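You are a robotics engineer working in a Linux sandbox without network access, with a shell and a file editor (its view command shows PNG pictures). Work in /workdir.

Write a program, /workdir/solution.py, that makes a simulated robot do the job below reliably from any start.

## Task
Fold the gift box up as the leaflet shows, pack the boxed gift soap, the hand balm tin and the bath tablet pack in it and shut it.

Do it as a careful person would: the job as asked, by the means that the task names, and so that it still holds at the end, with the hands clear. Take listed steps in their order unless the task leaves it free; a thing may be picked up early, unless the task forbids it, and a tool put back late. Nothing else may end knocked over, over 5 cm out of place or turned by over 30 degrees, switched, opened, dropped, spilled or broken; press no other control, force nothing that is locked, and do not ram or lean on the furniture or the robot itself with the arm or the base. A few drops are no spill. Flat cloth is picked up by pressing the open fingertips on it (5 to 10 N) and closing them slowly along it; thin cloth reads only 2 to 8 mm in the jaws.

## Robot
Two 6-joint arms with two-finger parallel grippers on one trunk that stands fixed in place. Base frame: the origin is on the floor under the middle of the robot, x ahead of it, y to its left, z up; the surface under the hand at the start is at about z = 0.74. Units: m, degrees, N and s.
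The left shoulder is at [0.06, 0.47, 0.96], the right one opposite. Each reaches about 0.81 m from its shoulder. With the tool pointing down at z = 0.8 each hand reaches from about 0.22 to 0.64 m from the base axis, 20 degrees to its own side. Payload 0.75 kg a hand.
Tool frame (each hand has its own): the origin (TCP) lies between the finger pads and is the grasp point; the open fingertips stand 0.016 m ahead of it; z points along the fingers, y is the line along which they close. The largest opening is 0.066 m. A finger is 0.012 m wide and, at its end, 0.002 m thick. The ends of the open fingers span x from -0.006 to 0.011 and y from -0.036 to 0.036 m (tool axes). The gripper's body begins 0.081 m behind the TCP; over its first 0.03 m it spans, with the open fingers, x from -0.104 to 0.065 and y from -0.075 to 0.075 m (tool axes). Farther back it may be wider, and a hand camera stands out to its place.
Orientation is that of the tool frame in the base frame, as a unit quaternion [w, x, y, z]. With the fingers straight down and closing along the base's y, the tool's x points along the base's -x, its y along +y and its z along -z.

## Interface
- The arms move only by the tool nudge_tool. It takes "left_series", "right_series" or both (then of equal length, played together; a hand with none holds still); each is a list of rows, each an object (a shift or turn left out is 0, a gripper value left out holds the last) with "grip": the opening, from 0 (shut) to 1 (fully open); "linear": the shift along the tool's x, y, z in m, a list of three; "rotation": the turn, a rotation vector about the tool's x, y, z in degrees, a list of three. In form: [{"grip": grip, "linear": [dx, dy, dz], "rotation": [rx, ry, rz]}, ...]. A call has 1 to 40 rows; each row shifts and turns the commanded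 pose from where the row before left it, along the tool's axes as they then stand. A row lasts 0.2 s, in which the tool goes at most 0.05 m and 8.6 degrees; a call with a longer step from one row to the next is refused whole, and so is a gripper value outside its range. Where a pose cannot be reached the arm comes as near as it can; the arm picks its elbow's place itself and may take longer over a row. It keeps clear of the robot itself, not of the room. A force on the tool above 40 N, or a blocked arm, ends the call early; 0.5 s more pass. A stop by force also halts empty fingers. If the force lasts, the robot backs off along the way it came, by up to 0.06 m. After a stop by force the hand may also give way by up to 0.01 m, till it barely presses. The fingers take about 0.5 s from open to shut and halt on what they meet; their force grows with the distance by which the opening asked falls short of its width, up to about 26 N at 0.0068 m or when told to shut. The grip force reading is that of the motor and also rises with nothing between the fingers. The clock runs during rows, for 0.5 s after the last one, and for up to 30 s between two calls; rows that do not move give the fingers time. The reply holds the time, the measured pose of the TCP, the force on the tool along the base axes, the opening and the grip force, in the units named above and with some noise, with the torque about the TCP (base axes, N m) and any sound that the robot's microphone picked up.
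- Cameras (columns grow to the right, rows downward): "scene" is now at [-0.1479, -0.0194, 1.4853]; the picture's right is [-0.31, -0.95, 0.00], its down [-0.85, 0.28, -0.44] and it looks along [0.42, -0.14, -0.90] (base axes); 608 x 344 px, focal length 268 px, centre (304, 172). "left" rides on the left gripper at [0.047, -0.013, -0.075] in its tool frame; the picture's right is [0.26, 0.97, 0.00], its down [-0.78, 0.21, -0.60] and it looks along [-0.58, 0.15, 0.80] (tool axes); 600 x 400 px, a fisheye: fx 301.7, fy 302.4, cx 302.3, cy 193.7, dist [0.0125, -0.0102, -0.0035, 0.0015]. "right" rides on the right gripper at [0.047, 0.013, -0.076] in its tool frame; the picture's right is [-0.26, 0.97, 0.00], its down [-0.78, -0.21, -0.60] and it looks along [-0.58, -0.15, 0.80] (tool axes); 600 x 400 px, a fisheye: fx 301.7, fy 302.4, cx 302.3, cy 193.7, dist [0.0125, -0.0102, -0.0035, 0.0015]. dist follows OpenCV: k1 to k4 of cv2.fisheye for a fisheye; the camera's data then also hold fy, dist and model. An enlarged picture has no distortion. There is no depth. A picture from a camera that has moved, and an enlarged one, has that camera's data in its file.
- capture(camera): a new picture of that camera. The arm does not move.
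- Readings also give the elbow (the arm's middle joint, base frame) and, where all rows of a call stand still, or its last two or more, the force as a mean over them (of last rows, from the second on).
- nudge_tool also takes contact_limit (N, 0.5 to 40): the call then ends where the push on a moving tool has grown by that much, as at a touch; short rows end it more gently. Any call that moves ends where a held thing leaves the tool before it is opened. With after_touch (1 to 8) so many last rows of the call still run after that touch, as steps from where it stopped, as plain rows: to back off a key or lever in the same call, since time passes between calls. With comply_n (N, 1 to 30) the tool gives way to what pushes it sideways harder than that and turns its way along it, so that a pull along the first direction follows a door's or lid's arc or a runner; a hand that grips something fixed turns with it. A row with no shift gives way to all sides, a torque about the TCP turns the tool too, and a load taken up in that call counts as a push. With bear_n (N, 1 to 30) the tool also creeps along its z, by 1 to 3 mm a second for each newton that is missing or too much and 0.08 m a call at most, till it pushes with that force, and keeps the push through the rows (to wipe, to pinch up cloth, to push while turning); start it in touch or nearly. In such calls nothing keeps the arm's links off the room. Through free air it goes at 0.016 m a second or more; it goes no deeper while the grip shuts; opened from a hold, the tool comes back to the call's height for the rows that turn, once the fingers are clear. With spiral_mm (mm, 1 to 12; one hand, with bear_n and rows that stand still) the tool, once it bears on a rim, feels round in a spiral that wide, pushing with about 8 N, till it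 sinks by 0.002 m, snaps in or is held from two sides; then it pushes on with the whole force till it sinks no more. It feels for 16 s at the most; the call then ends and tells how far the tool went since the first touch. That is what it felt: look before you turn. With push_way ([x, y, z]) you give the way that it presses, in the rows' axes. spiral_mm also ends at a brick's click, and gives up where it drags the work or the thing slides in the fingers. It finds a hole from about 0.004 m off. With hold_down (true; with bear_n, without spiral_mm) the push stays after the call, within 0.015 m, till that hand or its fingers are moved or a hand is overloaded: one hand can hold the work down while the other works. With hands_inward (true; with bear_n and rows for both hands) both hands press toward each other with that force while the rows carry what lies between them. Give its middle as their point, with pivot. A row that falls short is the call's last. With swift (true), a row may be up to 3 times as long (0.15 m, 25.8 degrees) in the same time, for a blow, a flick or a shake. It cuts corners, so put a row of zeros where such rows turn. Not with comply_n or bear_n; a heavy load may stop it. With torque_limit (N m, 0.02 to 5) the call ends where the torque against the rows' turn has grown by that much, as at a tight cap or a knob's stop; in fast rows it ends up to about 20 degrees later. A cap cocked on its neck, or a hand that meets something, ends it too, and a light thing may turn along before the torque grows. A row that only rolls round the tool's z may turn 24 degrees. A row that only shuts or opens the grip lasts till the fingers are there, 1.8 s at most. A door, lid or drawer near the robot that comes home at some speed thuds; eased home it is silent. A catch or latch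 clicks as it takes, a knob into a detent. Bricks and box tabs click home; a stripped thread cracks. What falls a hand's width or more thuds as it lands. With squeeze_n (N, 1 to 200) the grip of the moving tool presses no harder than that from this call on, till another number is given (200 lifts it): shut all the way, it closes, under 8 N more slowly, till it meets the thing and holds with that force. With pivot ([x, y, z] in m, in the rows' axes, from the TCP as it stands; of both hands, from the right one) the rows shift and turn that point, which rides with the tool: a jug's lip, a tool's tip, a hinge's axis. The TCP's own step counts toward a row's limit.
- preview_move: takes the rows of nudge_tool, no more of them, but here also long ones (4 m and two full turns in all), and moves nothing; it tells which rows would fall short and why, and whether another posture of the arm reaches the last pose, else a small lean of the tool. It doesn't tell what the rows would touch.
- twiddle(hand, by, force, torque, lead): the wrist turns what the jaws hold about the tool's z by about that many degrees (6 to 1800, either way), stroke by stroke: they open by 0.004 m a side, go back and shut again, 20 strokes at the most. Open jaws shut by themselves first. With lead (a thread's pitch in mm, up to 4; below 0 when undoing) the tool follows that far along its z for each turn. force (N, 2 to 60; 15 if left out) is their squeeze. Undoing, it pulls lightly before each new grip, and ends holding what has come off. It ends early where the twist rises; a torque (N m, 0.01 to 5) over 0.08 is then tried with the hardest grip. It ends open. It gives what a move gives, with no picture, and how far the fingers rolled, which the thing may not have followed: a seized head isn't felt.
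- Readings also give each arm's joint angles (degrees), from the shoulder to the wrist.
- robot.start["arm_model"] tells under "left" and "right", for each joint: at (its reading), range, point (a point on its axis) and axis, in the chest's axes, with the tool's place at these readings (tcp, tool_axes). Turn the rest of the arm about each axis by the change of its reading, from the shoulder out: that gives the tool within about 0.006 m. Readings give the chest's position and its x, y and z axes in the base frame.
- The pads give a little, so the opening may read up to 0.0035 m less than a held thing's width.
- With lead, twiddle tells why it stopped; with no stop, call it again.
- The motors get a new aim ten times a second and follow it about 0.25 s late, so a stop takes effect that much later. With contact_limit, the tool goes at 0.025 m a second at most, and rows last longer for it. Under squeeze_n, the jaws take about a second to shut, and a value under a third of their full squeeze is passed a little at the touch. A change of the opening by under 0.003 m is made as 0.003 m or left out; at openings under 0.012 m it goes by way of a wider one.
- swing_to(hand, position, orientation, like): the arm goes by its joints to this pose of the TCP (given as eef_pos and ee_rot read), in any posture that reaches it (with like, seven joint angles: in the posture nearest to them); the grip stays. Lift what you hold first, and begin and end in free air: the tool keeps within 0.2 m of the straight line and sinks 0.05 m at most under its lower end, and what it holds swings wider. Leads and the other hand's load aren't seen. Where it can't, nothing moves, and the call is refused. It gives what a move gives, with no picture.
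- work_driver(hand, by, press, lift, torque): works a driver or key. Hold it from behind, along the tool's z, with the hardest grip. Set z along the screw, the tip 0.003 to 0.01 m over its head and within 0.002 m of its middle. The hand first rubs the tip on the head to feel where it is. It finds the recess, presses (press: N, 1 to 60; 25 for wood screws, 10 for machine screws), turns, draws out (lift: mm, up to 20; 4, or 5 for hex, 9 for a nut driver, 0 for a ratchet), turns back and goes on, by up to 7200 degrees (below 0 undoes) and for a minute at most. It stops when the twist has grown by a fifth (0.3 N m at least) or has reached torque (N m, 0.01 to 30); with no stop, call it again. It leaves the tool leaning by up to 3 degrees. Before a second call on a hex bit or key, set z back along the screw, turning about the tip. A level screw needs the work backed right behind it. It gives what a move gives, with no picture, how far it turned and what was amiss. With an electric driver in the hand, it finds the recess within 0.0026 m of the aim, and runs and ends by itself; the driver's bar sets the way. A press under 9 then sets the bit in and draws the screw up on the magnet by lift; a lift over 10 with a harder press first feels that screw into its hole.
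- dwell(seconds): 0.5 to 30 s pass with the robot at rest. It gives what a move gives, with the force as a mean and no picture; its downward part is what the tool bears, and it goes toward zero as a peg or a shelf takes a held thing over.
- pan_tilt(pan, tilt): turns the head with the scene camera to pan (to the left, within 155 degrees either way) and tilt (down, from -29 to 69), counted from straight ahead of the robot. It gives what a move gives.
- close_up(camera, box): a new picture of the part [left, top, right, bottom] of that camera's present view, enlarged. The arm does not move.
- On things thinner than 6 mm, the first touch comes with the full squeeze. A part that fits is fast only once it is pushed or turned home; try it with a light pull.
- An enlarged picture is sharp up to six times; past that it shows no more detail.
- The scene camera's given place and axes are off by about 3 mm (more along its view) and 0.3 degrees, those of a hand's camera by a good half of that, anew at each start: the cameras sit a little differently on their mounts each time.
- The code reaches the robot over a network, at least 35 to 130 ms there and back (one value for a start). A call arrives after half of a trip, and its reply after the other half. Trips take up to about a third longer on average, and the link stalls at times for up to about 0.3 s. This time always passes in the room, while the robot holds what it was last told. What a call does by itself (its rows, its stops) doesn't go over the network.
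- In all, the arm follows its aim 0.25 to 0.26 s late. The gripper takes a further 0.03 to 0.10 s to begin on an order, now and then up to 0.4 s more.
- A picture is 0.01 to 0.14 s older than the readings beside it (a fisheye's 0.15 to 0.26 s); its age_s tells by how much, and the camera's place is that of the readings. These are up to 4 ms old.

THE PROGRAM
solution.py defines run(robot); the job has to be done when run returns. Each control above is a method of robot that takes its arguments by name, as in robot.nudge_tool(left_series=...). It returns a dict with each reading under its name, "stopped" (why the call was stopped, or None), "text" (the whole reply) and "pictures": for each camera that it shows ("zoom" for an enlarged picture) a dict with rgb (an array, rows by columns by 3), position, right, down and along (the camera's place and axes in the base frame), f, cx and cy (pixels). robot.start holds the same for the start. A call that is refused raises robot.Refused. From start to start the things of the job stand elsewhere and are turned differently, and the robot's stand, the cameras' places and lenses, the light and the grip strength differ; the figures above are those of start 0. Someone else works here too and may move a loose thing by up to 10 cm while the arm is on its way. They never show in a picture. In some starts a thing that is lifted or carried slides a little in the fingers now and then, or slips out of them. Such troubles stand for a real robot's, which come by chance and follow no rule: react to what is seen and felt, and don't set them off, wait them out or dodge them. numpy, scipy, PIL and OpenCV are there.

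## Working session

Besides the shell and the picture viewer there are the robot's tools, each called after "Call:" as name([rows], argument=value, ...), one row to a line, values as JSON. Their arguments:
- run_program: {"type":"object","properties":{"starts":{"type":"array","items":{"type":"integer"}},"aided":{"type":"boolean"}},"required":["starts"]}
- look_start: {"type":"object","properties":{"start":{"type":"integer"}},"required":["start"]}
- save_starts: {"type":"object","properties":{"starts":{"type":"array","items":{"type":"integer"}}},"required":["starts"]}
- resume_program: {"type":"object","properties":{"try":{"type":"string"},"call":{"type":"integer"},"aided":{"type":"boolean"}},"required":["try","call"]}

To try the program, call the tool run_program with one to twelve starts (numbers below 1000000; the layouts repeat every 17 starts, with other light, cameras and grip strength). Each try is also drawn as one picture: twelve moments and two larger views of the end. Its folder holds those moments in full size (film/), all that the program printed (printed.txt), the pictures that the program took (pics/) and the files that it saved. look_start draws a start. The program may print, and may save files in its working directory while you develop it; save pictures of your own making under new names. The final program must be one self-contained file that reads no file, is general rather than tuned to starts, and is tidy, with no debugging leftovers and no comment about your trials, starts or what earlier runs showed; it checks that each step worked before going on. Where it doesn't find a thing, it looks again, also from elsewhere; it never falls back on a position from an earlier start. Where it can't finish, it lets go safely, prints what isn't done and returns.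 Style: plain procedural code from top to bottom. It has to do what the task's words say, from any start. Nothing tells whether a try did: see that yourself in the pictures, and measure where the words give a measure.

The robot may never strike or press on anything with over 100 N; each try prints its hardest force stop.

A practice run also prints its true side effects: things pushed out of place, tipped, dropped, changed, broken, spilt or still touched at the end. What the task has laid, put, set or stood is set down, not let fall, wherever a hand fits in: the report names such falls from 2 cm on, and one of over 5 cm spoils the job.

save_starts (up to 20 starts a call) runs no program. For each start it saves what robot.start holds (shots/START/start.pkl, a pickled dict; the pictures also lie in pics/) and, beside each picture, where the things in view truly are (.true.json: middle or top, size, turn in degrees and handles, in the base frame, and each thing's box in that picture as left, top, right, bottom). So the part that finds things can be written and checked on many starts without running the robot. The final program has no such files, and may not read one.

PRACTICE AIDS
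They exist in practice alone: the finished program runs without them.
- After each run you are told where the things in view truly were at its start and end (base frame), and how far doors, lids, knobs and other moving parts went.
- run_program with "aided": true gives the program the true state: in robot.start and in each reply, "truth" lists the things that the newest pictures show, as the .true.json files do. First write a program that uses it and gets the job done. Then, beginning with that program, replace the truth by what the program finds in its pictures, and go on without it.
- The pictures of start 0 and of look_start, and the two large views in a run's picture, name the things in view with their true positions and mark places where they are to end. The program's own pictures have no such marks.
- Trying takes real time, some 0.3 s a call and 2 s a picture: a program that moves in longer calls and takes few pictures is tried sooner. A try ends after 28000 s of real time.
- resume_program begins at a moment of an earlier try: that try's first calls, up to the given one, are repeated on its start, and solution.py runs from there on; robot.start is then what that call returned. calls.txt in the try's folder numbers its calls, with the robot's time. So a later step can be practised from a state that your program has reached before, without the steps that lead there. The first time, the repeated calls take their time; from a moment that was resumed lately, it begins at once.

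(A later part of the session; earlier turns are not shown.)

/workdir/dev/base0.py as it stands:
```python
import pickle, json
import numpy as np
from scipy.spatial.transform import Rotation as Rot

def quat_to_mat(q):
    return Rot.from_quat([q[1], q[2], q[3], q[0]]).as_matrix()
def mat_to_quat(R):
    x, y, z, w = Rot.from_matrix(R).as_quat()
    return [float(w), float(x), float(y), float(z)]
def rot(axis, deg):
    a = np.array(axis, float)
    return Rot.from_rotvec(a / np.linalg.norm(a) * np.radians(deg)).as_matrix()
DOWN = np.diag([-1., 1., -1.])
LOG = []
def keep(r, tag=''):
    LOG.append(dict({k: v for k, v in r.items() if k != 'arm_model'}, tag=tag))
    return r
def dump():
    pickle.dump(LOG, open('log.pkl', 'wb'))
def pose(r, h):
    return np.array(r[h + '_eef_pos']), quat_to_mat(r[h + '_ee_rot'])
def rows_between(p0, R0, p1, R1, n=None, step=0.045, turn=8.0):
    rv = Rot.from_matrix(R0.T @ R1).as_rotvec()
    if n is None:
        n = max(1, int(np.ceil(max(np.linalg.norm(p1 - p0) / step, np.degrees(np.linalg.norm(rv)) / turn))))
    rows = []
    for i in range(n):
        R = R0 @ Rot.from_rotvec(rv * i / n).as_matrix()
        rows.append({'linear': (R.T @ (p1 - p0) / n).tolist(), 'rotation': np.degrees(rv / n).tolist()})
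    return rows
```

View /workdir/tmp/a.png

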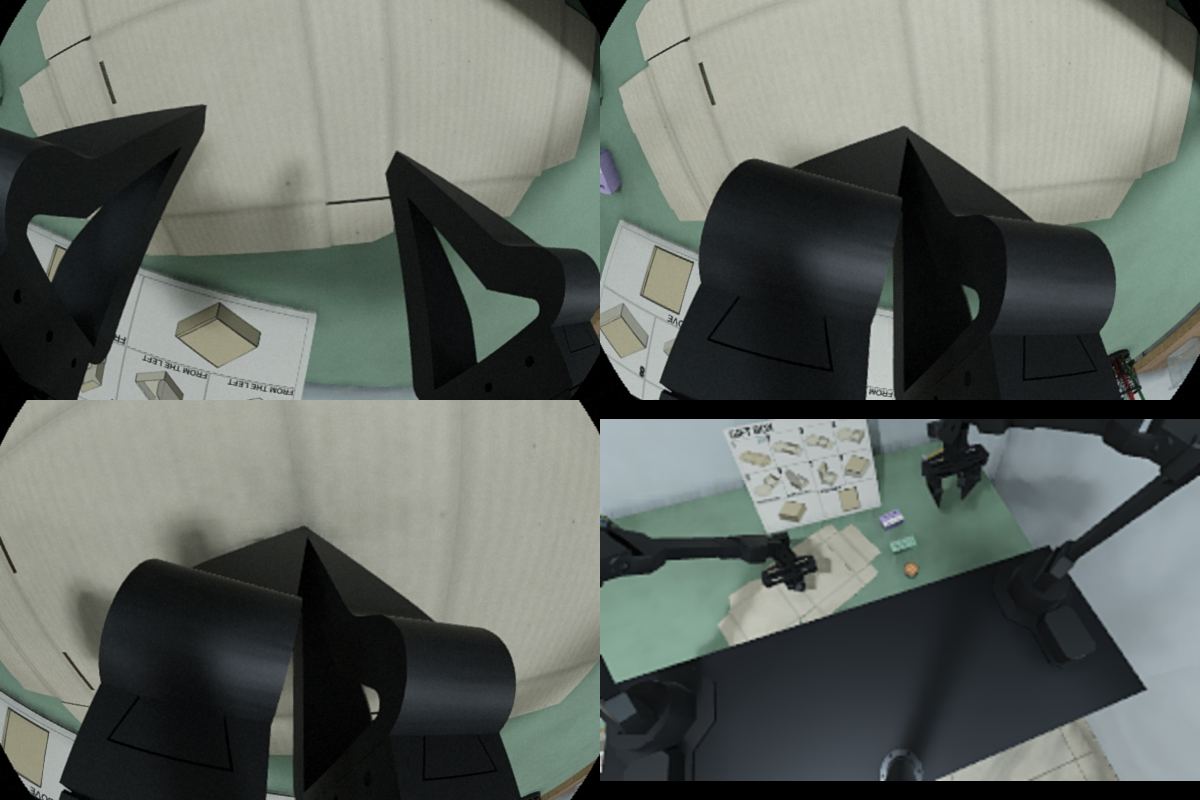

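```bash
cd /workdir; cat dev/base0.py > solution.py; cat >> solution.py <<'E'
def frame(z,x):
    z=np.array(z,float);z/=np.linalg.norm(z);x=np.array(x,float);x-=z*(x@z);x/=np.linalg.norm(x)
    return np.c_[x,np.cross(z,x),z]
def run(robot):
    r=robot.swing_to(hand='right', position=[0.30,-0.35,1.0], orientation=[0,0,1,0])
    r=robot.pan_tilt(pan=0,tilt=35)
    cam=robot.capture(camera='scene')['pictures']['scene']
    P=np.array([0.30,0.05,1.10])
    v=P+[0,0,0.06]-cam['position']; v/=np.linalg.norm(v)
    up=np.array([0,0,1.]);up-=v*(up@v);up/=np.linalg.norm(up)
    side=np.cross(up,v)
    for name,z,x in [('back',-up,-v),('side',-up,side),('side2',-up,-side),('front',-up,v)]:
        try:
            r=robot.swing_to(hand='left',position=P.tolist(),orientation=mat_to_quat(frame(z,x)))
        except robot.Refused as e:
            print(name,e); continue
        for g in (1,0):
            robot.nudge_tool(left_series=[{'grip':g}])
            d=P+up*0.08-cam['position']
            u,w=cam['cx']+cam['f']*d@cam['right']/(d@cam['along']), cam['cy']+cam['f']*d@cam['down']/(d@cam['along'])
            r=robot.close_up(camera='scene',box=[int(u-110),int(w-62),int(u+110),int(w+62)]); keep(r,name)
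            r=keep(robot.dwell(seconds=0.5),name+'pose')
    robot.nudge_tool(left_series=[{'grip':1}])
    rng=np.random.default_rng(0)
    for h,s,park in (('left',1,[0.3,0.45,1.05]),('right',-1,[0.3,-0.4,1.05])):
        for i in range(12):
            p=np.array([rng.uniform(.28,.42),rng.uniform(0,.25) if s>0 else rng.uniform(-.1,.03),rng.uniform(.86,.98)])
            R=rot([0,0,1],rng.uniform(-90,90) if s>0 else rng.uniform(0,120))@DOWN
            R=rot([1,0,0],-s*rng.uniform(0,35))@rot([0,1,0],rng.uniform(-20,20))@R
            try:
                r=robot.swing_to(hand=h,position=p.tolist(),orientation=mat_to_quat(R))
            except robot.Refused as e:
                print(h,i,e); continue
            r=keep(robot.dwell(seconds=0.5),'pose'+h)
            keep(robot.capture(camera=h),'cap'+h)
        robot.swing_to(hand=h,position=park,orientation=[0,0,1,0])
    dump()
E
```

```text
(no output)
```

Call:
run_program(starts=[0])

```text
start 0: the program ran to its end; ended at 83 s after 82 calls; force stops 0; side effects: none; picture: runs/005_start0/film.png
truly, at the start (base frame, m): gift box middle [0.376, 0.085, 0.741], turned 24.0 degrees; boxed gift soap middle [0.491, -0.199, 0.751], turned -79.0 degrees; gift box inside top [0.376, 0.086, 0.743], turned 24.0 degrees; hand balm tin middle [0.28, -0.199, 0.75], turned 32.0 degrees; bath tablet pack middle [0.378, -0.204, 0.75], turned 92.0 degrees; gift box left side middle [0.273, 0.038, 0.741], turned to -0.0 degrees (shut 90.0, open 0.0); gift box back wall middle [0.332, 0.183, 0.741], turned to -0.0 degrees (shut 90.0, open 0.0); gift box left back ear middle [0.229, 0.137, 0.741], turned to 0.0 degrees (shut 90.0, open 0.0); gift box front wall middle [0.421, -0.014, 0.741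], turned to -0.0 degrees (shut 90.0, open 0.0); gift box left front ear middle [0.317, -0.06, 0.741], turned to -0.0 degrees (shut 90.0, open 0.0); gift box right side middle [0.48, 0.131, 0.741], turned to -0.0 degrees (shut 90.0, open 0.0); gift box wall top middle [0.433, -0.041, 0.741], turned to -0.0 degrees (shut 90.0, open 0.0); gift box right back ear middle [0.435, 0.229, 0.741], turned to 0.0 degrees (shut 90.0, open 0.0); gift box inner wall middle [0.445, -0.068, 0.741], turned to -0.0 degrees (shut 90.0, open 0.0); gift box right front ear middle [0.523, 0.033, 0.741], turned to -0.0 degrees (shut 90.0, open 0.0); gift box lid middle [0.29, 0.277, 0.741], turned to 0.0 degrees (shut 90.0, open 0.0)
truly, at the end (base frame, m): gift box middle [0.376, 0.085, 0.741], turned 24.0 degrees; boxed gift soap middle [0.491, -0.199, 0.751], turned -79.0 degrees; gift box inside top [0.376, 0.086, 0.743], turned 24.0 degrees; hand balm tin middle [0.28, -0.199, 0.75], turned 32.0 degrees; bath tablet pack middle [0.378, -0.204, 0.75], turned 92.0 degrees; gift box lid flap middle [0.25, 0.367, 0.741], turned to 0.0 degrees (shut 90.0, open 0.0); gift box right lid wing middle [0.382, 0.322, 0.741], turned to 0.0 degrees (shut 90.0, open 0.0); gift box lid middle [0.29, 0.277, 0.741], turned to 0.0 degrees (shut 90.0, open 0.0); gift box left lid wing middle [0.195, 0.239, 0.741], turned to 0.0 degrees (shut 90.0, open 0.0); gift box right back ear middle [0.435, 0.229, 0.741], turned to 0.0 degrees (shut 90.0, open 0.0); gift box back wall middle [0.332, 0.183, 0.741], turned to -0.0 degrees (shut 90.0, open 0.0); gift box left back ear middle [0.229, 0.137, 0.741], turned to 0.0 degrees (shut 90.0, open 0.0)
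truly, parts that move: gift box left side turns from 90 (shut) to 0 (open) degrees: -0 at the start, -0 to -0 on the way, -0 at the end; gift box back wall turns from 90 (shut) to 0 (open) degrees: -0 at the start, -0 to -0 on the way, -0 at the end; gift box left back ear turns from 90 (shut) to 0 (open) degrees: 0 at the start, 0 to 0 on the way, 0 at the end; gift box front wall turns from 90 (shut) to 0 (open) degrees: -0 at the start, -0 to -0 on the way, -0 at the end; gift box left front ear turns from 90 (shut) to 0 (open) degrees: -0 at the start, -0 to -0 on the way, -0 at the end; gift box right side turns from 90 (shut) to 0 (open) degrees: -0 at the start, -0 to -0 on the way, -0 at the end; gift box wall top turns from 90 (shut) to 0 (open) degrees: -0 at the start, -0 to -0 on the way, -0 at the end; gift box right back ear turns from 90 (shut) to 0 (open) degrees: 0 at the start, 0 to 0 on the way, 0 at the end
back it found no way there; nothing moved
side it found no way there; nothing moved
side2 it found no way there; nothing moved
front it found no way there; nothing moved
```

```bash
cd /workdir; d=$(ls -d runs/*|tail -1); echo $d; python3 -c "
import pickle,cv2,numpy as np
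L=pickle.load(open('$d/log.pkl','rb'))
z=[l['pictures']['zoom']['rgb'][...,::-1] for l in L if 'zoom' in l.get('pictures',{})]
z=[np.clip(255*(a/255.)**0.5,0,255).astype('u1') for a in z]
cv2.imwrite('tmp/a.png',np.vstack([np.hstack(z[i:i+2]) for i in range(0,len(z),2)]))
print([k for k in L[0]])
"
```

```text
runs/005_start0Traceback (most recent call last):
  File "<string>", line 6, in <module>
    cv2.imwrite('tmp/a.png',np.vstack([np.hstack(z[i:i+2]) for i in range(0,len(z),2)]))
                            ~~~~~~~~~^^^^^^^^^^^^^^^^^^^^^^^^^^^^^^^^^^^^^^^^^^^^^^^^^^
    return _nx.concatenate(arrs, 0, dtype=dtype, casting=casting)
           ~~~~~~~~~~~~~~~^^^^^^^^^^^^^^^^^^^^^^^^^^^^^^^^^^^^^^^
ValueError: need at least one array to concatenate
```

View /workdir/tmp/a.png

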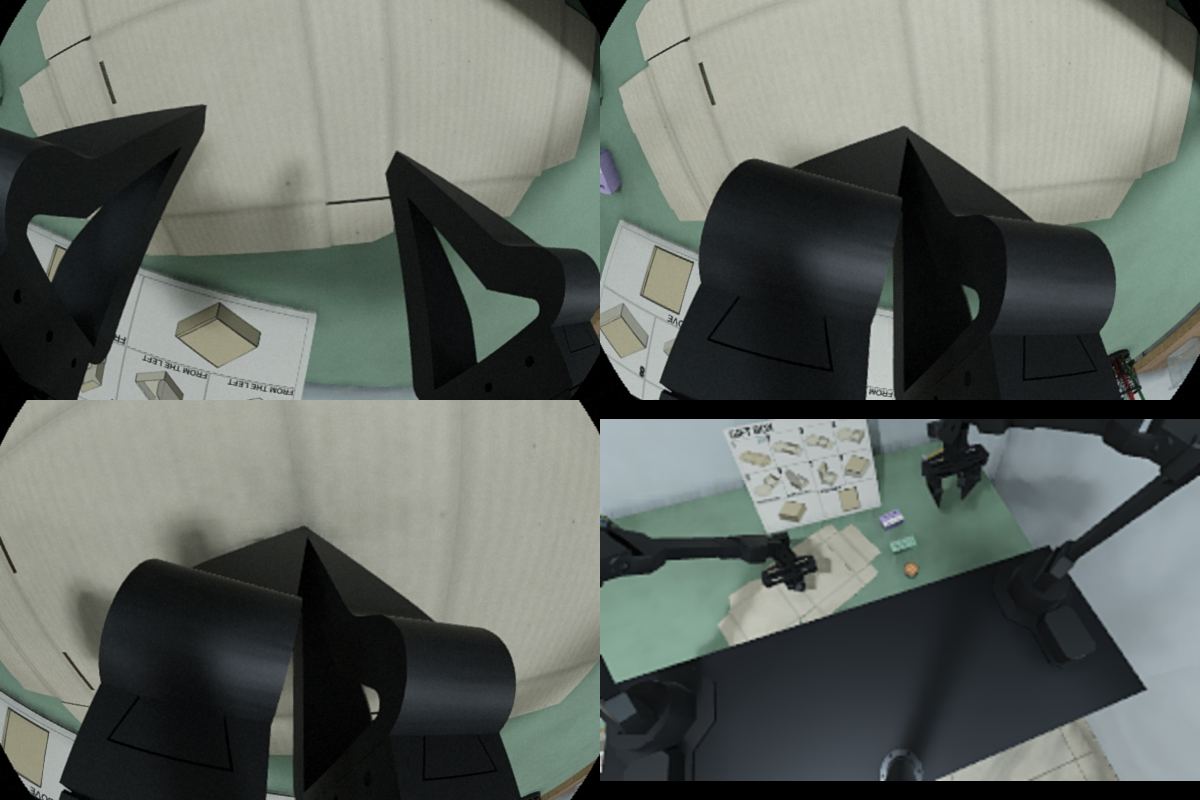

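```bash
cd /workdir; cat dev/base0.py > solution.py; cat >> solution.py <<'E'
def frame(z,x):
    z=np.array(z,float);z/=np.linalg.norm(z);x=np.array(x,float);x-=z*(x@z);x/=np.linalg.norm(x)
    return np.c_[x,np.cross(z,x),z]
def run(robot):
    r=robot.swing_to(hand='right', position=[0.30,-0.45,1.0], orientation=[0,0,1,0])
    r=robot.pan_tilt(pan=0,tilt=30)
    cam=robot.capture(camera='scene')['pictures']['scene']
    P=np.array([0.42,-0.04,1.22])
    v=P-cam['position']; v[1]=0; v/=np.linalg.norm(v)
    z=np.array([0,-1.,0])
    side=np.cross(z,v)
    for name,x in [('side',side),('back',-v),('side2',-side),('front',v)]:
        try:
            r=robot.swing_to(hand='left',position=P.tolist(),orientation=mat_to_quat(frame(z,x)))
        except robot.Refused as e:
            print(name,e); continue
        for g in (1,0):
            robot.nudge_tool(left_series=[{'grip':g}])
            d=P-z*0.08-cam['position']
            u,w=cam['cx']+cam['f']*d@cam['right']/(d@cam['along']), cam['cy']+cam['f']*d@cam['down']/(d@cam['along'])
            r=robot.close_up(camera='scene',box=[int(u-100),int(w-56),int(u+100),int(w+56)]); keep(r,name)
            r=keep(robot.dwell(seconds=0.5),name+'pose')
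    dump()
E
```

```text
(no output)
```

Call:
run_program(starts=[4])

```text
start 4: the program ran to its end; ended at 29 s after 31 calls; force stops 0; side effects: none; picture: runs/006_start4/film.png
truly, at the start (base frame, m): gift box middle [0.427, 0.158, 0.741], turned 24.0 degrees; boxed gift soap middle [0.305, -0.138, 0.751], turned 32.0 degrees; gift box inside top [0.426, 0.159, 0.743], turned 24.0 degrees; hand balm tin middle [0.549, -0.092, 0.75], turned -13.0 degrees; bath tablet pack middle [0.427, -0.269, 0.75], turned 9.0 degrees; gift box back wall middle [0.383, 0.256, 0.741], turned to -0.0 degrees (shut 90.0, open 0.0); gift box right side middle [0.53, 0.204, 0.741], turned to -0.0 degrees (shut 90.0, open 0.0); gift box right back ear middle [0.486, 0.302, 0.741], turned to 0.0 degrees (shut 90.0, open 0.0); gift box left side middle [0.324, 0.111, 0.741], turned to -0.0 degrees (shut 90.0, open 0.0); gift box left back ear middle [0.28, 0.209, 0.741], turned to 0.0 degrees (shut 90.0, open 0.0); gift box front wall middle [0.471, 0.059, 0.741], turned to -0.0 degrees (shut 90.0, open 0.0); gift box lid middle [0.341, 0.35, 0.741], turned to 0.0 degrees (shut 90.0, open 0.0); gift box left front ear middle [0.368, 0.013, 0.741], turned to -0.0 degrees (shut 90.0, open 0.0); gift box right front ear middle [0.574, 0.106, 0.741], turned to -0.0 degrees (shut 90.0, open 0.0); gift box wall top middle [0.484, 0.032, 0.741], turned to -0.0 degrees (shut 90.0, open 0.0); gift box right lid wing middle [0.433, 0.395, 0.741], turned to 0.0 degrees (shut 90.0, open 0.0)
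truly, at the end (base frame, m): gift box middle [0.427, 0.158, 0.741], turned 24.0 degrees; boxed gift soap middle [0.305, -0.138, 0.751], turned 32.0 degrees; gift box inside top [0.426, 0.159, 0.743], turned 24.0 degrees; hand balm tin middle [0.549, -0.092, 0.75], turned -13.0 degrees; bath tablet pack middle [0.427, -0.269, 0.75], turned 9.0 degrees
truly, parts that move: gift box back wall turns from 90 (shut) to 0 (open) degrees: -0 at the start, -0 to -0 on the way, -0 at the end; gift box right side turns from 90 (shut) to 0 (open) degrees: -0 at the start, -0 to -0 on the way, -0 at the end; gift box right back ear turns from 90 (shut) to 0 (open) degrees: 0 at the start, 0 to 0 on the way, 0 at the end; gift box left side turns from 90 (shut) to 0 (open) degrees: -0 at the start, -0 to -0 on the way, -0 at the end; gift box left back ear turns from 90 (shut) to 0 (open) degrees: 0 at the start, 0 to 0 on the way, 0 at the end; gift box front wall turns from 90 (shut) to 0 (open) degrees: -0 at the start, -0 to -0 on the way, -0 at the end; gift box lid turns from 90 (shut) to 0 (open) degrees: 0 at the start, 0 to 0 on the way, 0 at the end; gift box left front ear turns from 90 (shut) to 0 (open) degrees: -0 at the start, -0 to -0 on the way, -0 at the end
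```

```bash
cd /workdir; d=$(ls -d runs/*|tail -1); echo $d; python3 -c "
import pickle,cv2,numpy as np
L=pickle.load(open('$d/log.pkl','rb'))
z=[l['pictures']['zoom']['rgb'][...,::-1] for l in L if 'zoom' in l.get('pictures',{})]
z=[np.clip(255*(a/255.)**0.5,0,255).astype('u1') for a in z]
cv2.imwrite('tmp/a.png',np.vstack([np.hstack(z[i:i+2]) for i in range(0,len(z),2)]))
print([k for k in L[0]])
"
```

```text
runs/006_start4
['stopped', 'text', '3.04 times; it has an f, cx and cy of its own', 'pictures', 'tag']
```

View /workdir/tmp/a.png

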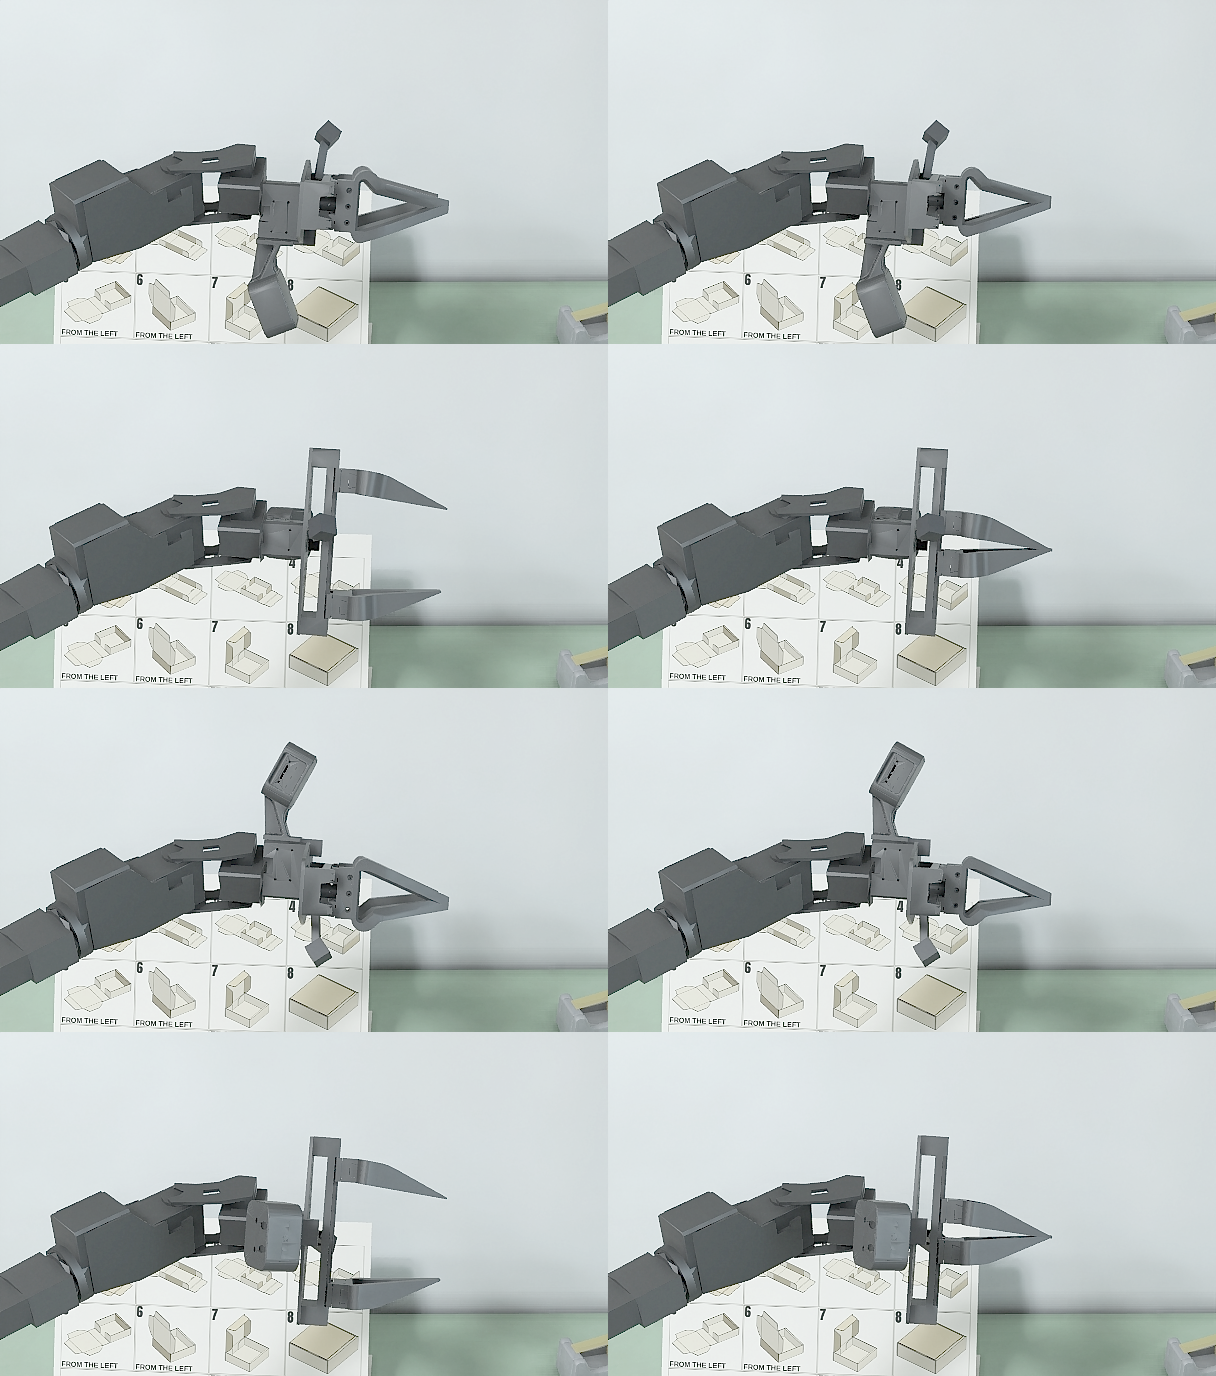

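```bash
cd /workdir; cat dev/base0.py > solution.py; cat >> solution.py <<'E'
def run(robot):
    r=robot.swing_to(hand='right', position=[0.30,-0.45,1.0], orientation=[0,0,1,0])
    r=robot.swing_to(hand='left', position=[0.20,0.62,1.05], orientation=[0,0,1,0])
    r=robot.pan_tilt(pan=22,tilt=50)
    cam=keep(robot.capture(camera='scene'))['pictures']['scene']
    for P in ([0.466,0.13],[0.466,0.33],[0.466,0.5]):
      for dx in (-0.08,0.08):
        d=np.r_[P[0]+dx,P[1],0.743]-cam['position']
        u,w=cam['cx']+cam['f']*d@cam['right']/(d@cam['along']), cam['cy']+cam['f']*d@cam['down']/(d@cam['along'])
        r=robot.close_up(camera='scene',box=[int(u-45),int(w-25),int(u+45),int(w+25)]); keep(r)
    dump()
E
```

```text
(no output)
```

Call:
run_program(starts=[1])

```text
start 1: the program ran to its end; ended at 6 s after 10 calls; force stops 0; side effects: none; picture: runs/007_start1/film.png
truly, at the start (base frame, m): gift box middle [0.466, 0.253, 0.741], turned -2.0 degrees; boxed gift soap middle [0.305, 0.032, 0.751], turned -40.0 degrees; gift box inside top [0.466, 0.255, 0.743], turned -2.0 degrees; hand balm tin middle [0.484, -0.071, 0.75], turned 73.0 degrees; bath tablet pack middle [0.529, -0.213, 0.75], turned -110.0 degrees; gift box left side middle [0.353, 0.256, 0.741], turned to -0.0 degrees (shut 90.0, open 0.0); gift box left back ear middle [0.357, 0.364, 0.741], turned to 0.0 degrees (shut 90.0, open 0.0); gift box left front ear middle [0.35, 0.149, 0.741], turned to -0.0 degrees (shut 90.0, open 0.0); gift box back wall middle [0.47, 0.361, 0.741], turned to -0.0 degrees (shut 90.0, open 0.0); gift box front wall middle [0.463, 0.145, 0.741], turned to -0.0 degrees (shut 90.0, open 0.0); gift box wall top middle [0.462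, 0.115, 0.741], turned to -0.0 degrees (shut 90.0, open 0.0); gift box left lid wing middle [0.371, 0.471, 0.741], turned to 0.0 degrees (shut 90.0, open 0.0); gift box inner wall middle [0.461, 0.085, 0.741], turned to -0.0 degrees (shut 90.0, open 0.0); gift box right side middle [0.579, 0.249, 0.741], turned to -0.0 degrees (shut 90.0, open 0.0); gift box lid middle [0.473, 0.464, 0.741], turned to 0.0 degrees (shut 90.0, open 0.0); gift box right back ear middle [0.582, 0.357, 0.741], turned to 0.0 degrees (shut 90.0, open 0.0)
truly, at the end (base frame, m): gift box middle [0.466, 0.253, 0.741], turned -2.0 degrees; boxed gift soap middle [0.305, 0.032, 0.751], turned -40.0 degrees; gift box inside top [0.466, 0.255, 0.743], turned -2.0 degrees; hand balm tin middle [0.484, -0.071, 0.75], turned 73.0 degrees; bath tablet pack middle [0.529, -0.213, 0.75], turned -110.0 degrees; gift box left lid wing middle [0.371, 0.471, 0.741], turned to 0.0 degrees (shut 90.0, open 0.0); gift box lid flap middle [0.476, 0.562, 0.741], turned to 0.0 degrees (shut 90.0, open 0.0); gift box left back ear middle [0.357, 0.364, 0.741], turned to 0.0 degrees (shut 90.0, open 0.0); gift box lid middle [0.473, 0.464, 0.741], turned to 0.0 degrees (shut 90.0, open 0.0)
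truly, parts that move: gift box left side turns from 90 (shut) to 0 (open) degrees: -0 at the start, -0 to -0 on the way, -0 at the end; gift box left back ear turns from 90 (shut) to 0 (open) degrees: 0 at the start, 0 to 0 on the way, 0 at the end; gift box left front ear turns from 90 (shut) to 0 (open) degrees: -0 at the start, -0 to -0 on the way, -0 at the end; gift box back wall turns from 90 (shut) to 0 (open) degrees: -0 at the start, -0 to -0 on the way, -0 at the end; gift box front wall turns from 90 (shut) to 0 (open) degrees: -0 at the start, -0 to -0 on the way, -0 at the end; gift box wall top turns from 90 (shut) to 0 (open) degrees: -0 at the start, -0 to -0 on the way, -0 at the end; gift box left lid wing turns from 90 (shut) to 0 (open) degrees: 0 at the start, 0 to 0 on the way, 0 at the end; gift box inner wall turns from 90 (shut) to 0 (open) degrees: -0 at the start, -0 to -0 on the way, -0 at the end
```

```bash
cd /workdir; d=$(ls -d runs/*|tail -1); cat > tmp/rect.py <<E
import cv2,json,numpy as np,pickle
L=pickle.load(open('$d/log.pkl','rb'))
yaw=np.radians(-1.7); ctr=np.array([0.466,0.253])
s=3.0
Y,X=np.meshgrid(np.arange(350,-220,-1/s)/1000,np.arange(160,-160,-1/s)/1000)
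acc=np.zeros(X.shape+(3,));wt=np.zeros(X.shape)
for l in L[1:]:
    c=l['pictures']['zoom']
    W=np.stack([ctr[0]+np.cos(yaw)*X-np.sin(yaw)*Y,ctr[1]+np.sin(yaw)*X+np.cos(yaw)*Y,0*X+0.743],-1)-c['position']
    u=c['cx']+c['f']*(W@c['right'])/(W@c['along']);v=c['cy']+c['f']*(W@c['down'])/(W@c['along'])
    o=cv2.remap(c['rgb'][...,::-1].copy(),u.astype('f'),v.astype('f'),cv2.INTER_CUBIC)
    w=np.clip(np.minimum(np.minimum(u,607-u),np.minimum(v,343-v))-2,0,50)
    acc+=o*w[...,None];wt+=w
o=(acc/np.maximum(wt,1e-6)[...,None]).astype('u1')
cv2.imwrite('tmp/rect.png',o)
E
python3 tmp/rect.py
```

```text
(no output)
```

View /workdir/tmp/rect.png

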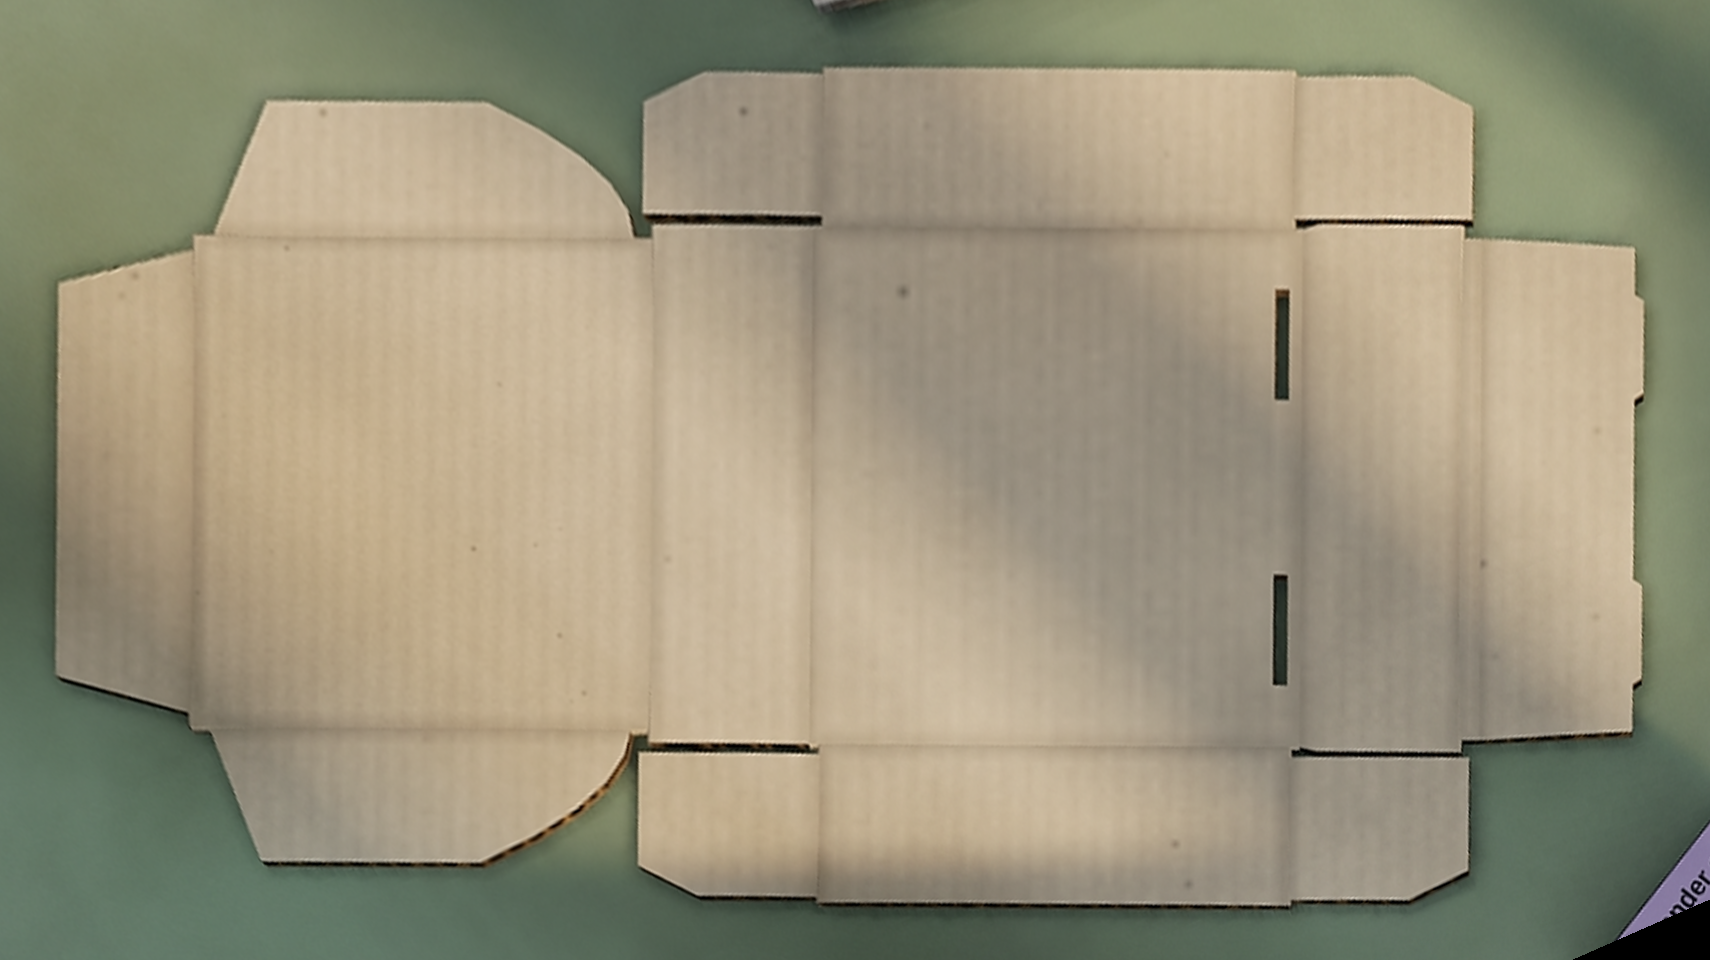

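```bash
cd /workdir; cat > dev/kin0.py <<'E'
import numpy as np
from scipy.spatial.transform import Rotation as Rot
def fk_chain(model, q, chest=np.array([0,0,0.96])):
    R=np.eye(3); t=np.zeros(3); pts=[]; axes=[]
    for i in range(7):
        a=np.array(model['axis'][i],float); p=np.array(model['point'][i],float)
        pts.append(R@p+t+chest); axes.append(R@a)
        if np.linalg.norm(a)<.5: continue
        Ri=Rot.from_rotvec(a/np.linalg.norm(a)*np.radians(q[i]-model['at'][i])).as_matrix()
        t=t+R@(p-Ri@p); R=R@Ri
    return R@np.array(model['tcp'])+t+chest, R@np.array(model['tool_axes']).T, np.array(pts), np.array(axes)
E
cat > tmp/cal.py <<'E'
import sys; sys.path.insert(0,'dev')
import cv2,pickle,numpy as np
from base0 import *
from kin0 import *
from scipy.optimize import least_squares
from scipy.ndimage import map_coordinates
half=[(0,333),(65.7,333),(77.5,288),(82.3,288),(82.3,281),(126.7,264),(126.7,190.5),(118.5,172),(110,158),(101.5,149),(92,143.5),(82.3,141.5),None,(90,138.3),(128,138.3),(137.6,118),(137.6,79),None,(139.3,79),(139.3,-79),None,(137.6,-79),(137.6,-118),(128,-138.3),(90,-138.3),None,(84,-139),(81,-192),(66,-192),None,(63,-195),(32,-195),None,(29,-192),(0,-192)]
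P=[];T=[]
for s in (1,-1):
    for a,b in zip(half,half[1:]):
        if a is None or b is None: continue
        a=np.array([a[0]*s,a[1]])/1e3;b=np.array([b[0]*s,b[1]])/1e3
        n=max(1,int(np.linalg.norm(b-a)/.005))
        for k in range(n):
            P.append(a+(b-a)*(k+.5)/n); d=(b-a)/np.linalg.norm(b-a); T.append(np.array([-d[1],d[0]])*s)
P=np.array(P);T=np.array(T)
def project(c,X,pos,Rc):
    d=(X-pos)@Rc
    r=np.hypot(d[:,0],d[:,1]);th=np.arctan2(r,d[:,2]);k=c['dist']
    td=th*(1+k[0]*th**2+k[1]*th**4+k[2]*th**6+k[3]*th**8)
    return np.c_[c['cx']+c['f']*td*d[:,0]/r,c['cy']+c['fy']*td*d[:,1]/r]
def fit(c,box):
    Rb=rot([0,0,1],box[2])[:2,:2]
    X=np.c_[P@Rb.T+box[:2],np.full(len(P),.743)]; N=np.c_[T@Rb.T,np.zeros(len(P))]
    im=cv2.GaussianBlur(c['rgb'].astype('f'),(0,0),.8)
    red=(im[...,0]-im[...,1])/(im.sum(2)+30); br=im.mean(2)
    R0=np.c_[c['right'],c['down'],c['along']];u,_,vt=np.linalg.svd(R0);R0=u@vt
    x=np.zeros(6)
    f=lambda x:(c['position']+x[:3],Rot.from_rotvec(x[3:]).as_matrix()@R0)
    for rad in (40,30,20,10,5,3,3):
        uv=project(c,X,*f(x));n=project(c,X+N*1e-3,*f(x))-uv
        t=project(c,X+np.cross(N,[0,0,1])*1e-3,*f(x))-uv;t/=np.linalg.norm(t,axis=1)[:,None]
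        n-=t*(n*t).sum(1)[:,None];n/=np.linalg.norm(n,axis=1)[:,None]
        s=np.arange(-rad-3,rad+3.1,.5)
        g=uv[:,None]+n[:,None]*s[None,:,None]
        S=lambda im:map_coordinates(im,[g[...,1]-.5,g[...,0]-.5],order=1,cval=0)
        a=S(red);b=S(br)
        sc=(a[:,:-12]-a[:,12:])*(b[:,:-12]>70)*(b[:,12:]>40)*(a[:,12:]<-.04)*(a[:,:-12]>-.03)
        if rad<=5: sc=(sc>.03)*(b[:,4:-8]-b[:,8:-4])/100
        k=sc.argmax(1);ok=sc.max(1)>.03
        tgt=uv+n*s[6:-6][k][:,None]
        if ok.sum()<20:return None
        r=least_squares(lambda x:np.r_[((project(c,X[ok],*f(x))-tgt[ok])*n[ok]).sum(1),x[:3]/.02,x[3:]/.1],x,loss='soft_l1' if rad>10 else 'cauchy',f_scale=max(.5,rad/10))
        x=r.x
    return f(x),x,ok.sum(),np.median(abs(r.fun)),project(c,X,*f(x)),np.sqrt(np.diag(np.linalg.inv(r.jac.T@r.jac)))
if __name__=='__main__':
    L=pickle.load(open(sys.argv[1]+'/log.pkl','rb'))
    out=[];ims=[]
    np.set_printoptions(precision=1,suppress=True,linewidth=200)
    for a,b in zip(L,L[1:]):
        if b['tag'].startswith('cap'):
            h=b['tag'][3:];c=b['pictures'][h]
            o=fit(c,np.array([0.376,0.0845,24.2]))
            if o is None: print(h,'fail');continue
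            p,R=pose(a,h); dR=Rot.from_rotvec(o[1][3:]).as_matrix()
            tip=p+R[:,2]*.016; tipt=o[0][0]+dR@(tip-c['position'])
            print(h,np.array(a[h+'_joint angles']),'rot(tool)',np.degrees(R.T@o[1][3:]),'tip',(tipt-tip)*1e3,o[2],round(o[3],2),(o[5][:3]*1e3).max().round(1))
            out.append((h,a[h+'_joint angles'],p,R,tipt,dR@R,o[2],o[3],o[5],a[h+'_contact_force']))
            im=c['rgb'][...,::-1].copy()
            for u in o[4]: cv2.circle(im,(int(u[0]),int(u[1])),1,(0,0,255),-1)
            ims.append(cv2.resize(im,(300,200),interpolation=cv2.INTER_AREA))
    pickle.dump(out,open('tmp/cal.pkl','wb'))
    while len(ims)%6: ims.append(ims[0]*0)
    cv2.imwrite('tmp/a.png',np.vstack([np.hstack(ims[i:i+6]) for i in range(0,len(ims),6)]))
E
python3 tmp/cal.py runs/005_start0
```

```text
left [ 40.7  34.4   0.   84.6  36.5  62.  -68.4] rot(tool) [-0.6 -2.9 -0.7] tip [ 3.4 -3.9  3.3] 81 0.01 3.6
left [ 40.1   1.6   0.  124.2  18.8  23.1 107.7] rot(tool) [ 1.1  1.2 -2.3] tip [3.9 0.5 2.2] 146 0.05 3.8
left [ 46.   31.8   0.   72.3  25.5  58.6 -22.1] rot(tool) [ 0.9 -3.1 -0.7] tip [-1.2 -1.8  3.7] 81 0.04 6.2
left [ 45.4  21.7   0.  106.   29.7  45.5 -43.2] rot(tool) [ 0.3 -2.7 -1.4] tip [ 2.6 -3.2  2. ] 104 0.03 2.0
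left [ 42.2  19.2   0.   86.4  23.7  67.  119.3] rot(tool) [ 0.5  3.  -0.8] tip [ 0.3 -4.6  4.1] 164 0.06 1.9
left [46.6 22.   0.  99.1 10.3 41.3 81.6] rot(tool) [ 1.9  1.3 -1.7] tip [ 0.5 -2.9  1.8] 90 0.02 1.7
left [ 34.6  -2.8   0.  114.7  15.2  53.1   2.8] rot(tool) [ 2.2 -1.7 -1.2] tip [ 0.  -2.9  1.7] 163 0.01 1.4
left [ 47.9  28.6   0.   80.9   9.5  69.4 114.7] rot(tool) [ 0.7  2.8 -0.7] tip [-2.5 -5.7  1. ] 131 0.04 1.5
left [ 44.3 -14.8   0.  135.1  17.2  28.  -10.8] rot(tool) [ 0.4 -1.9 -1.8] tip [-0.2 -2.7  3.2] 167 0.02 2.0
left [ 62.8  24.1   0.   88.6 -15.1  54.3 124.9] rot(tool) [ 0.1  2.5 -1.3] tip [-3.6 -3.2 -0.6] 145 0.02 1.3
left [52.3 32.9  0.  81.  12.9 64.3 60.7] rot(tool) [ 2.9  1.1 -0.7] tip [-2.6 -4.7  1.5] 117 0.02 1.0
left [ 28.3   8.8   0.  116.7  29.8  64.9 -61.2] rot(tool) [-0.3 -3.1 -0.7] tip [ 1.7 -4.9  0.6] 151 0.02 1.5
right [50.3 44.9  0.  54.  29.1 80.6 -8.5] rot(tool) [-1.8  1.3 -4. ] tip [-0.2 -6.9  4.6] 169 0.03 0.9
right [ 42.7  42.1   0.   53.8  21.6  83.3 -20.1] rot(tool) [-2.   1.1 -4. ] tip [-0.8 -5.6  4. ] 152 0.01 1.7
right [ 55.6  43.6   0.   47.3   9.9  92.7 -56.1] rot(tool) [-2.5 -0.4 -4.4] tip [ 3.  -9.7  3.8] 150 0.03 1.6
right [ 43.3  54.    0.   51.1  39.3  71.1 -77.6] rot(tool) [-2.4 -1.2 -3.9] tip [ 3.8 -7.4  3. ] 154 0.05 1.5
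right [ 64.9  28.7   0.   72.3  -2.9  61.8 -31.4] rot(tool) [-2.4  0.8 -3.6] tip [  3.6 -10.3   0.2] 158 0.03 1.8
right [ 48.3  60.1   0.   28.6  22.9  93.  -17.9] rot(tool) [-2.1  1.1 -4.3] tip [ 0.4 -7.8  4.3] 154 0.06 1.5
right [ 67.2  18.7   0.   97.9 -14.8  36.3  78. ] rot(tool) [ 1.2  0.8 -3.2] tip [ 2.2 -8.2 -3.8] 155 0.03 1.9
right [52.3 18.4  0.  90.7  4.5 39.2 46.3] rot(tool) [ 0.8  1.5 -3.2] tip [-1.6 -3.5 -1.4] 112 0.02 4.6
right [59.2 21.2  0.  79.8 -4.6 67.4 -5.7] rot(tool) [-1.4  1.5 -3.6] tip [-1.1 -7.9 -0.7] 170 0.03 4.2
right [43.1 32.1  0.  82.6 20.  55.  -2.4] rot(tool) [-1.3  1.6 -3.3] tip [-1.8 -3.8  2.9] 117 0.05 1.3
right [ 44.6  33.8   0.   79.   28.8  55.2 -19.9] rot(tool) [-2.   1.1 -3.5] tip [ 0.4 -4.6  1.6] 123 0.02 1.7
right [ 46.3  24.3   0.   91.2  14.9  36.4 -30.2] rot(tool) [-2.1  0.7 -3.4] tip [ 1.3 -7.4 -2.4] 99 0.09 3.0
```

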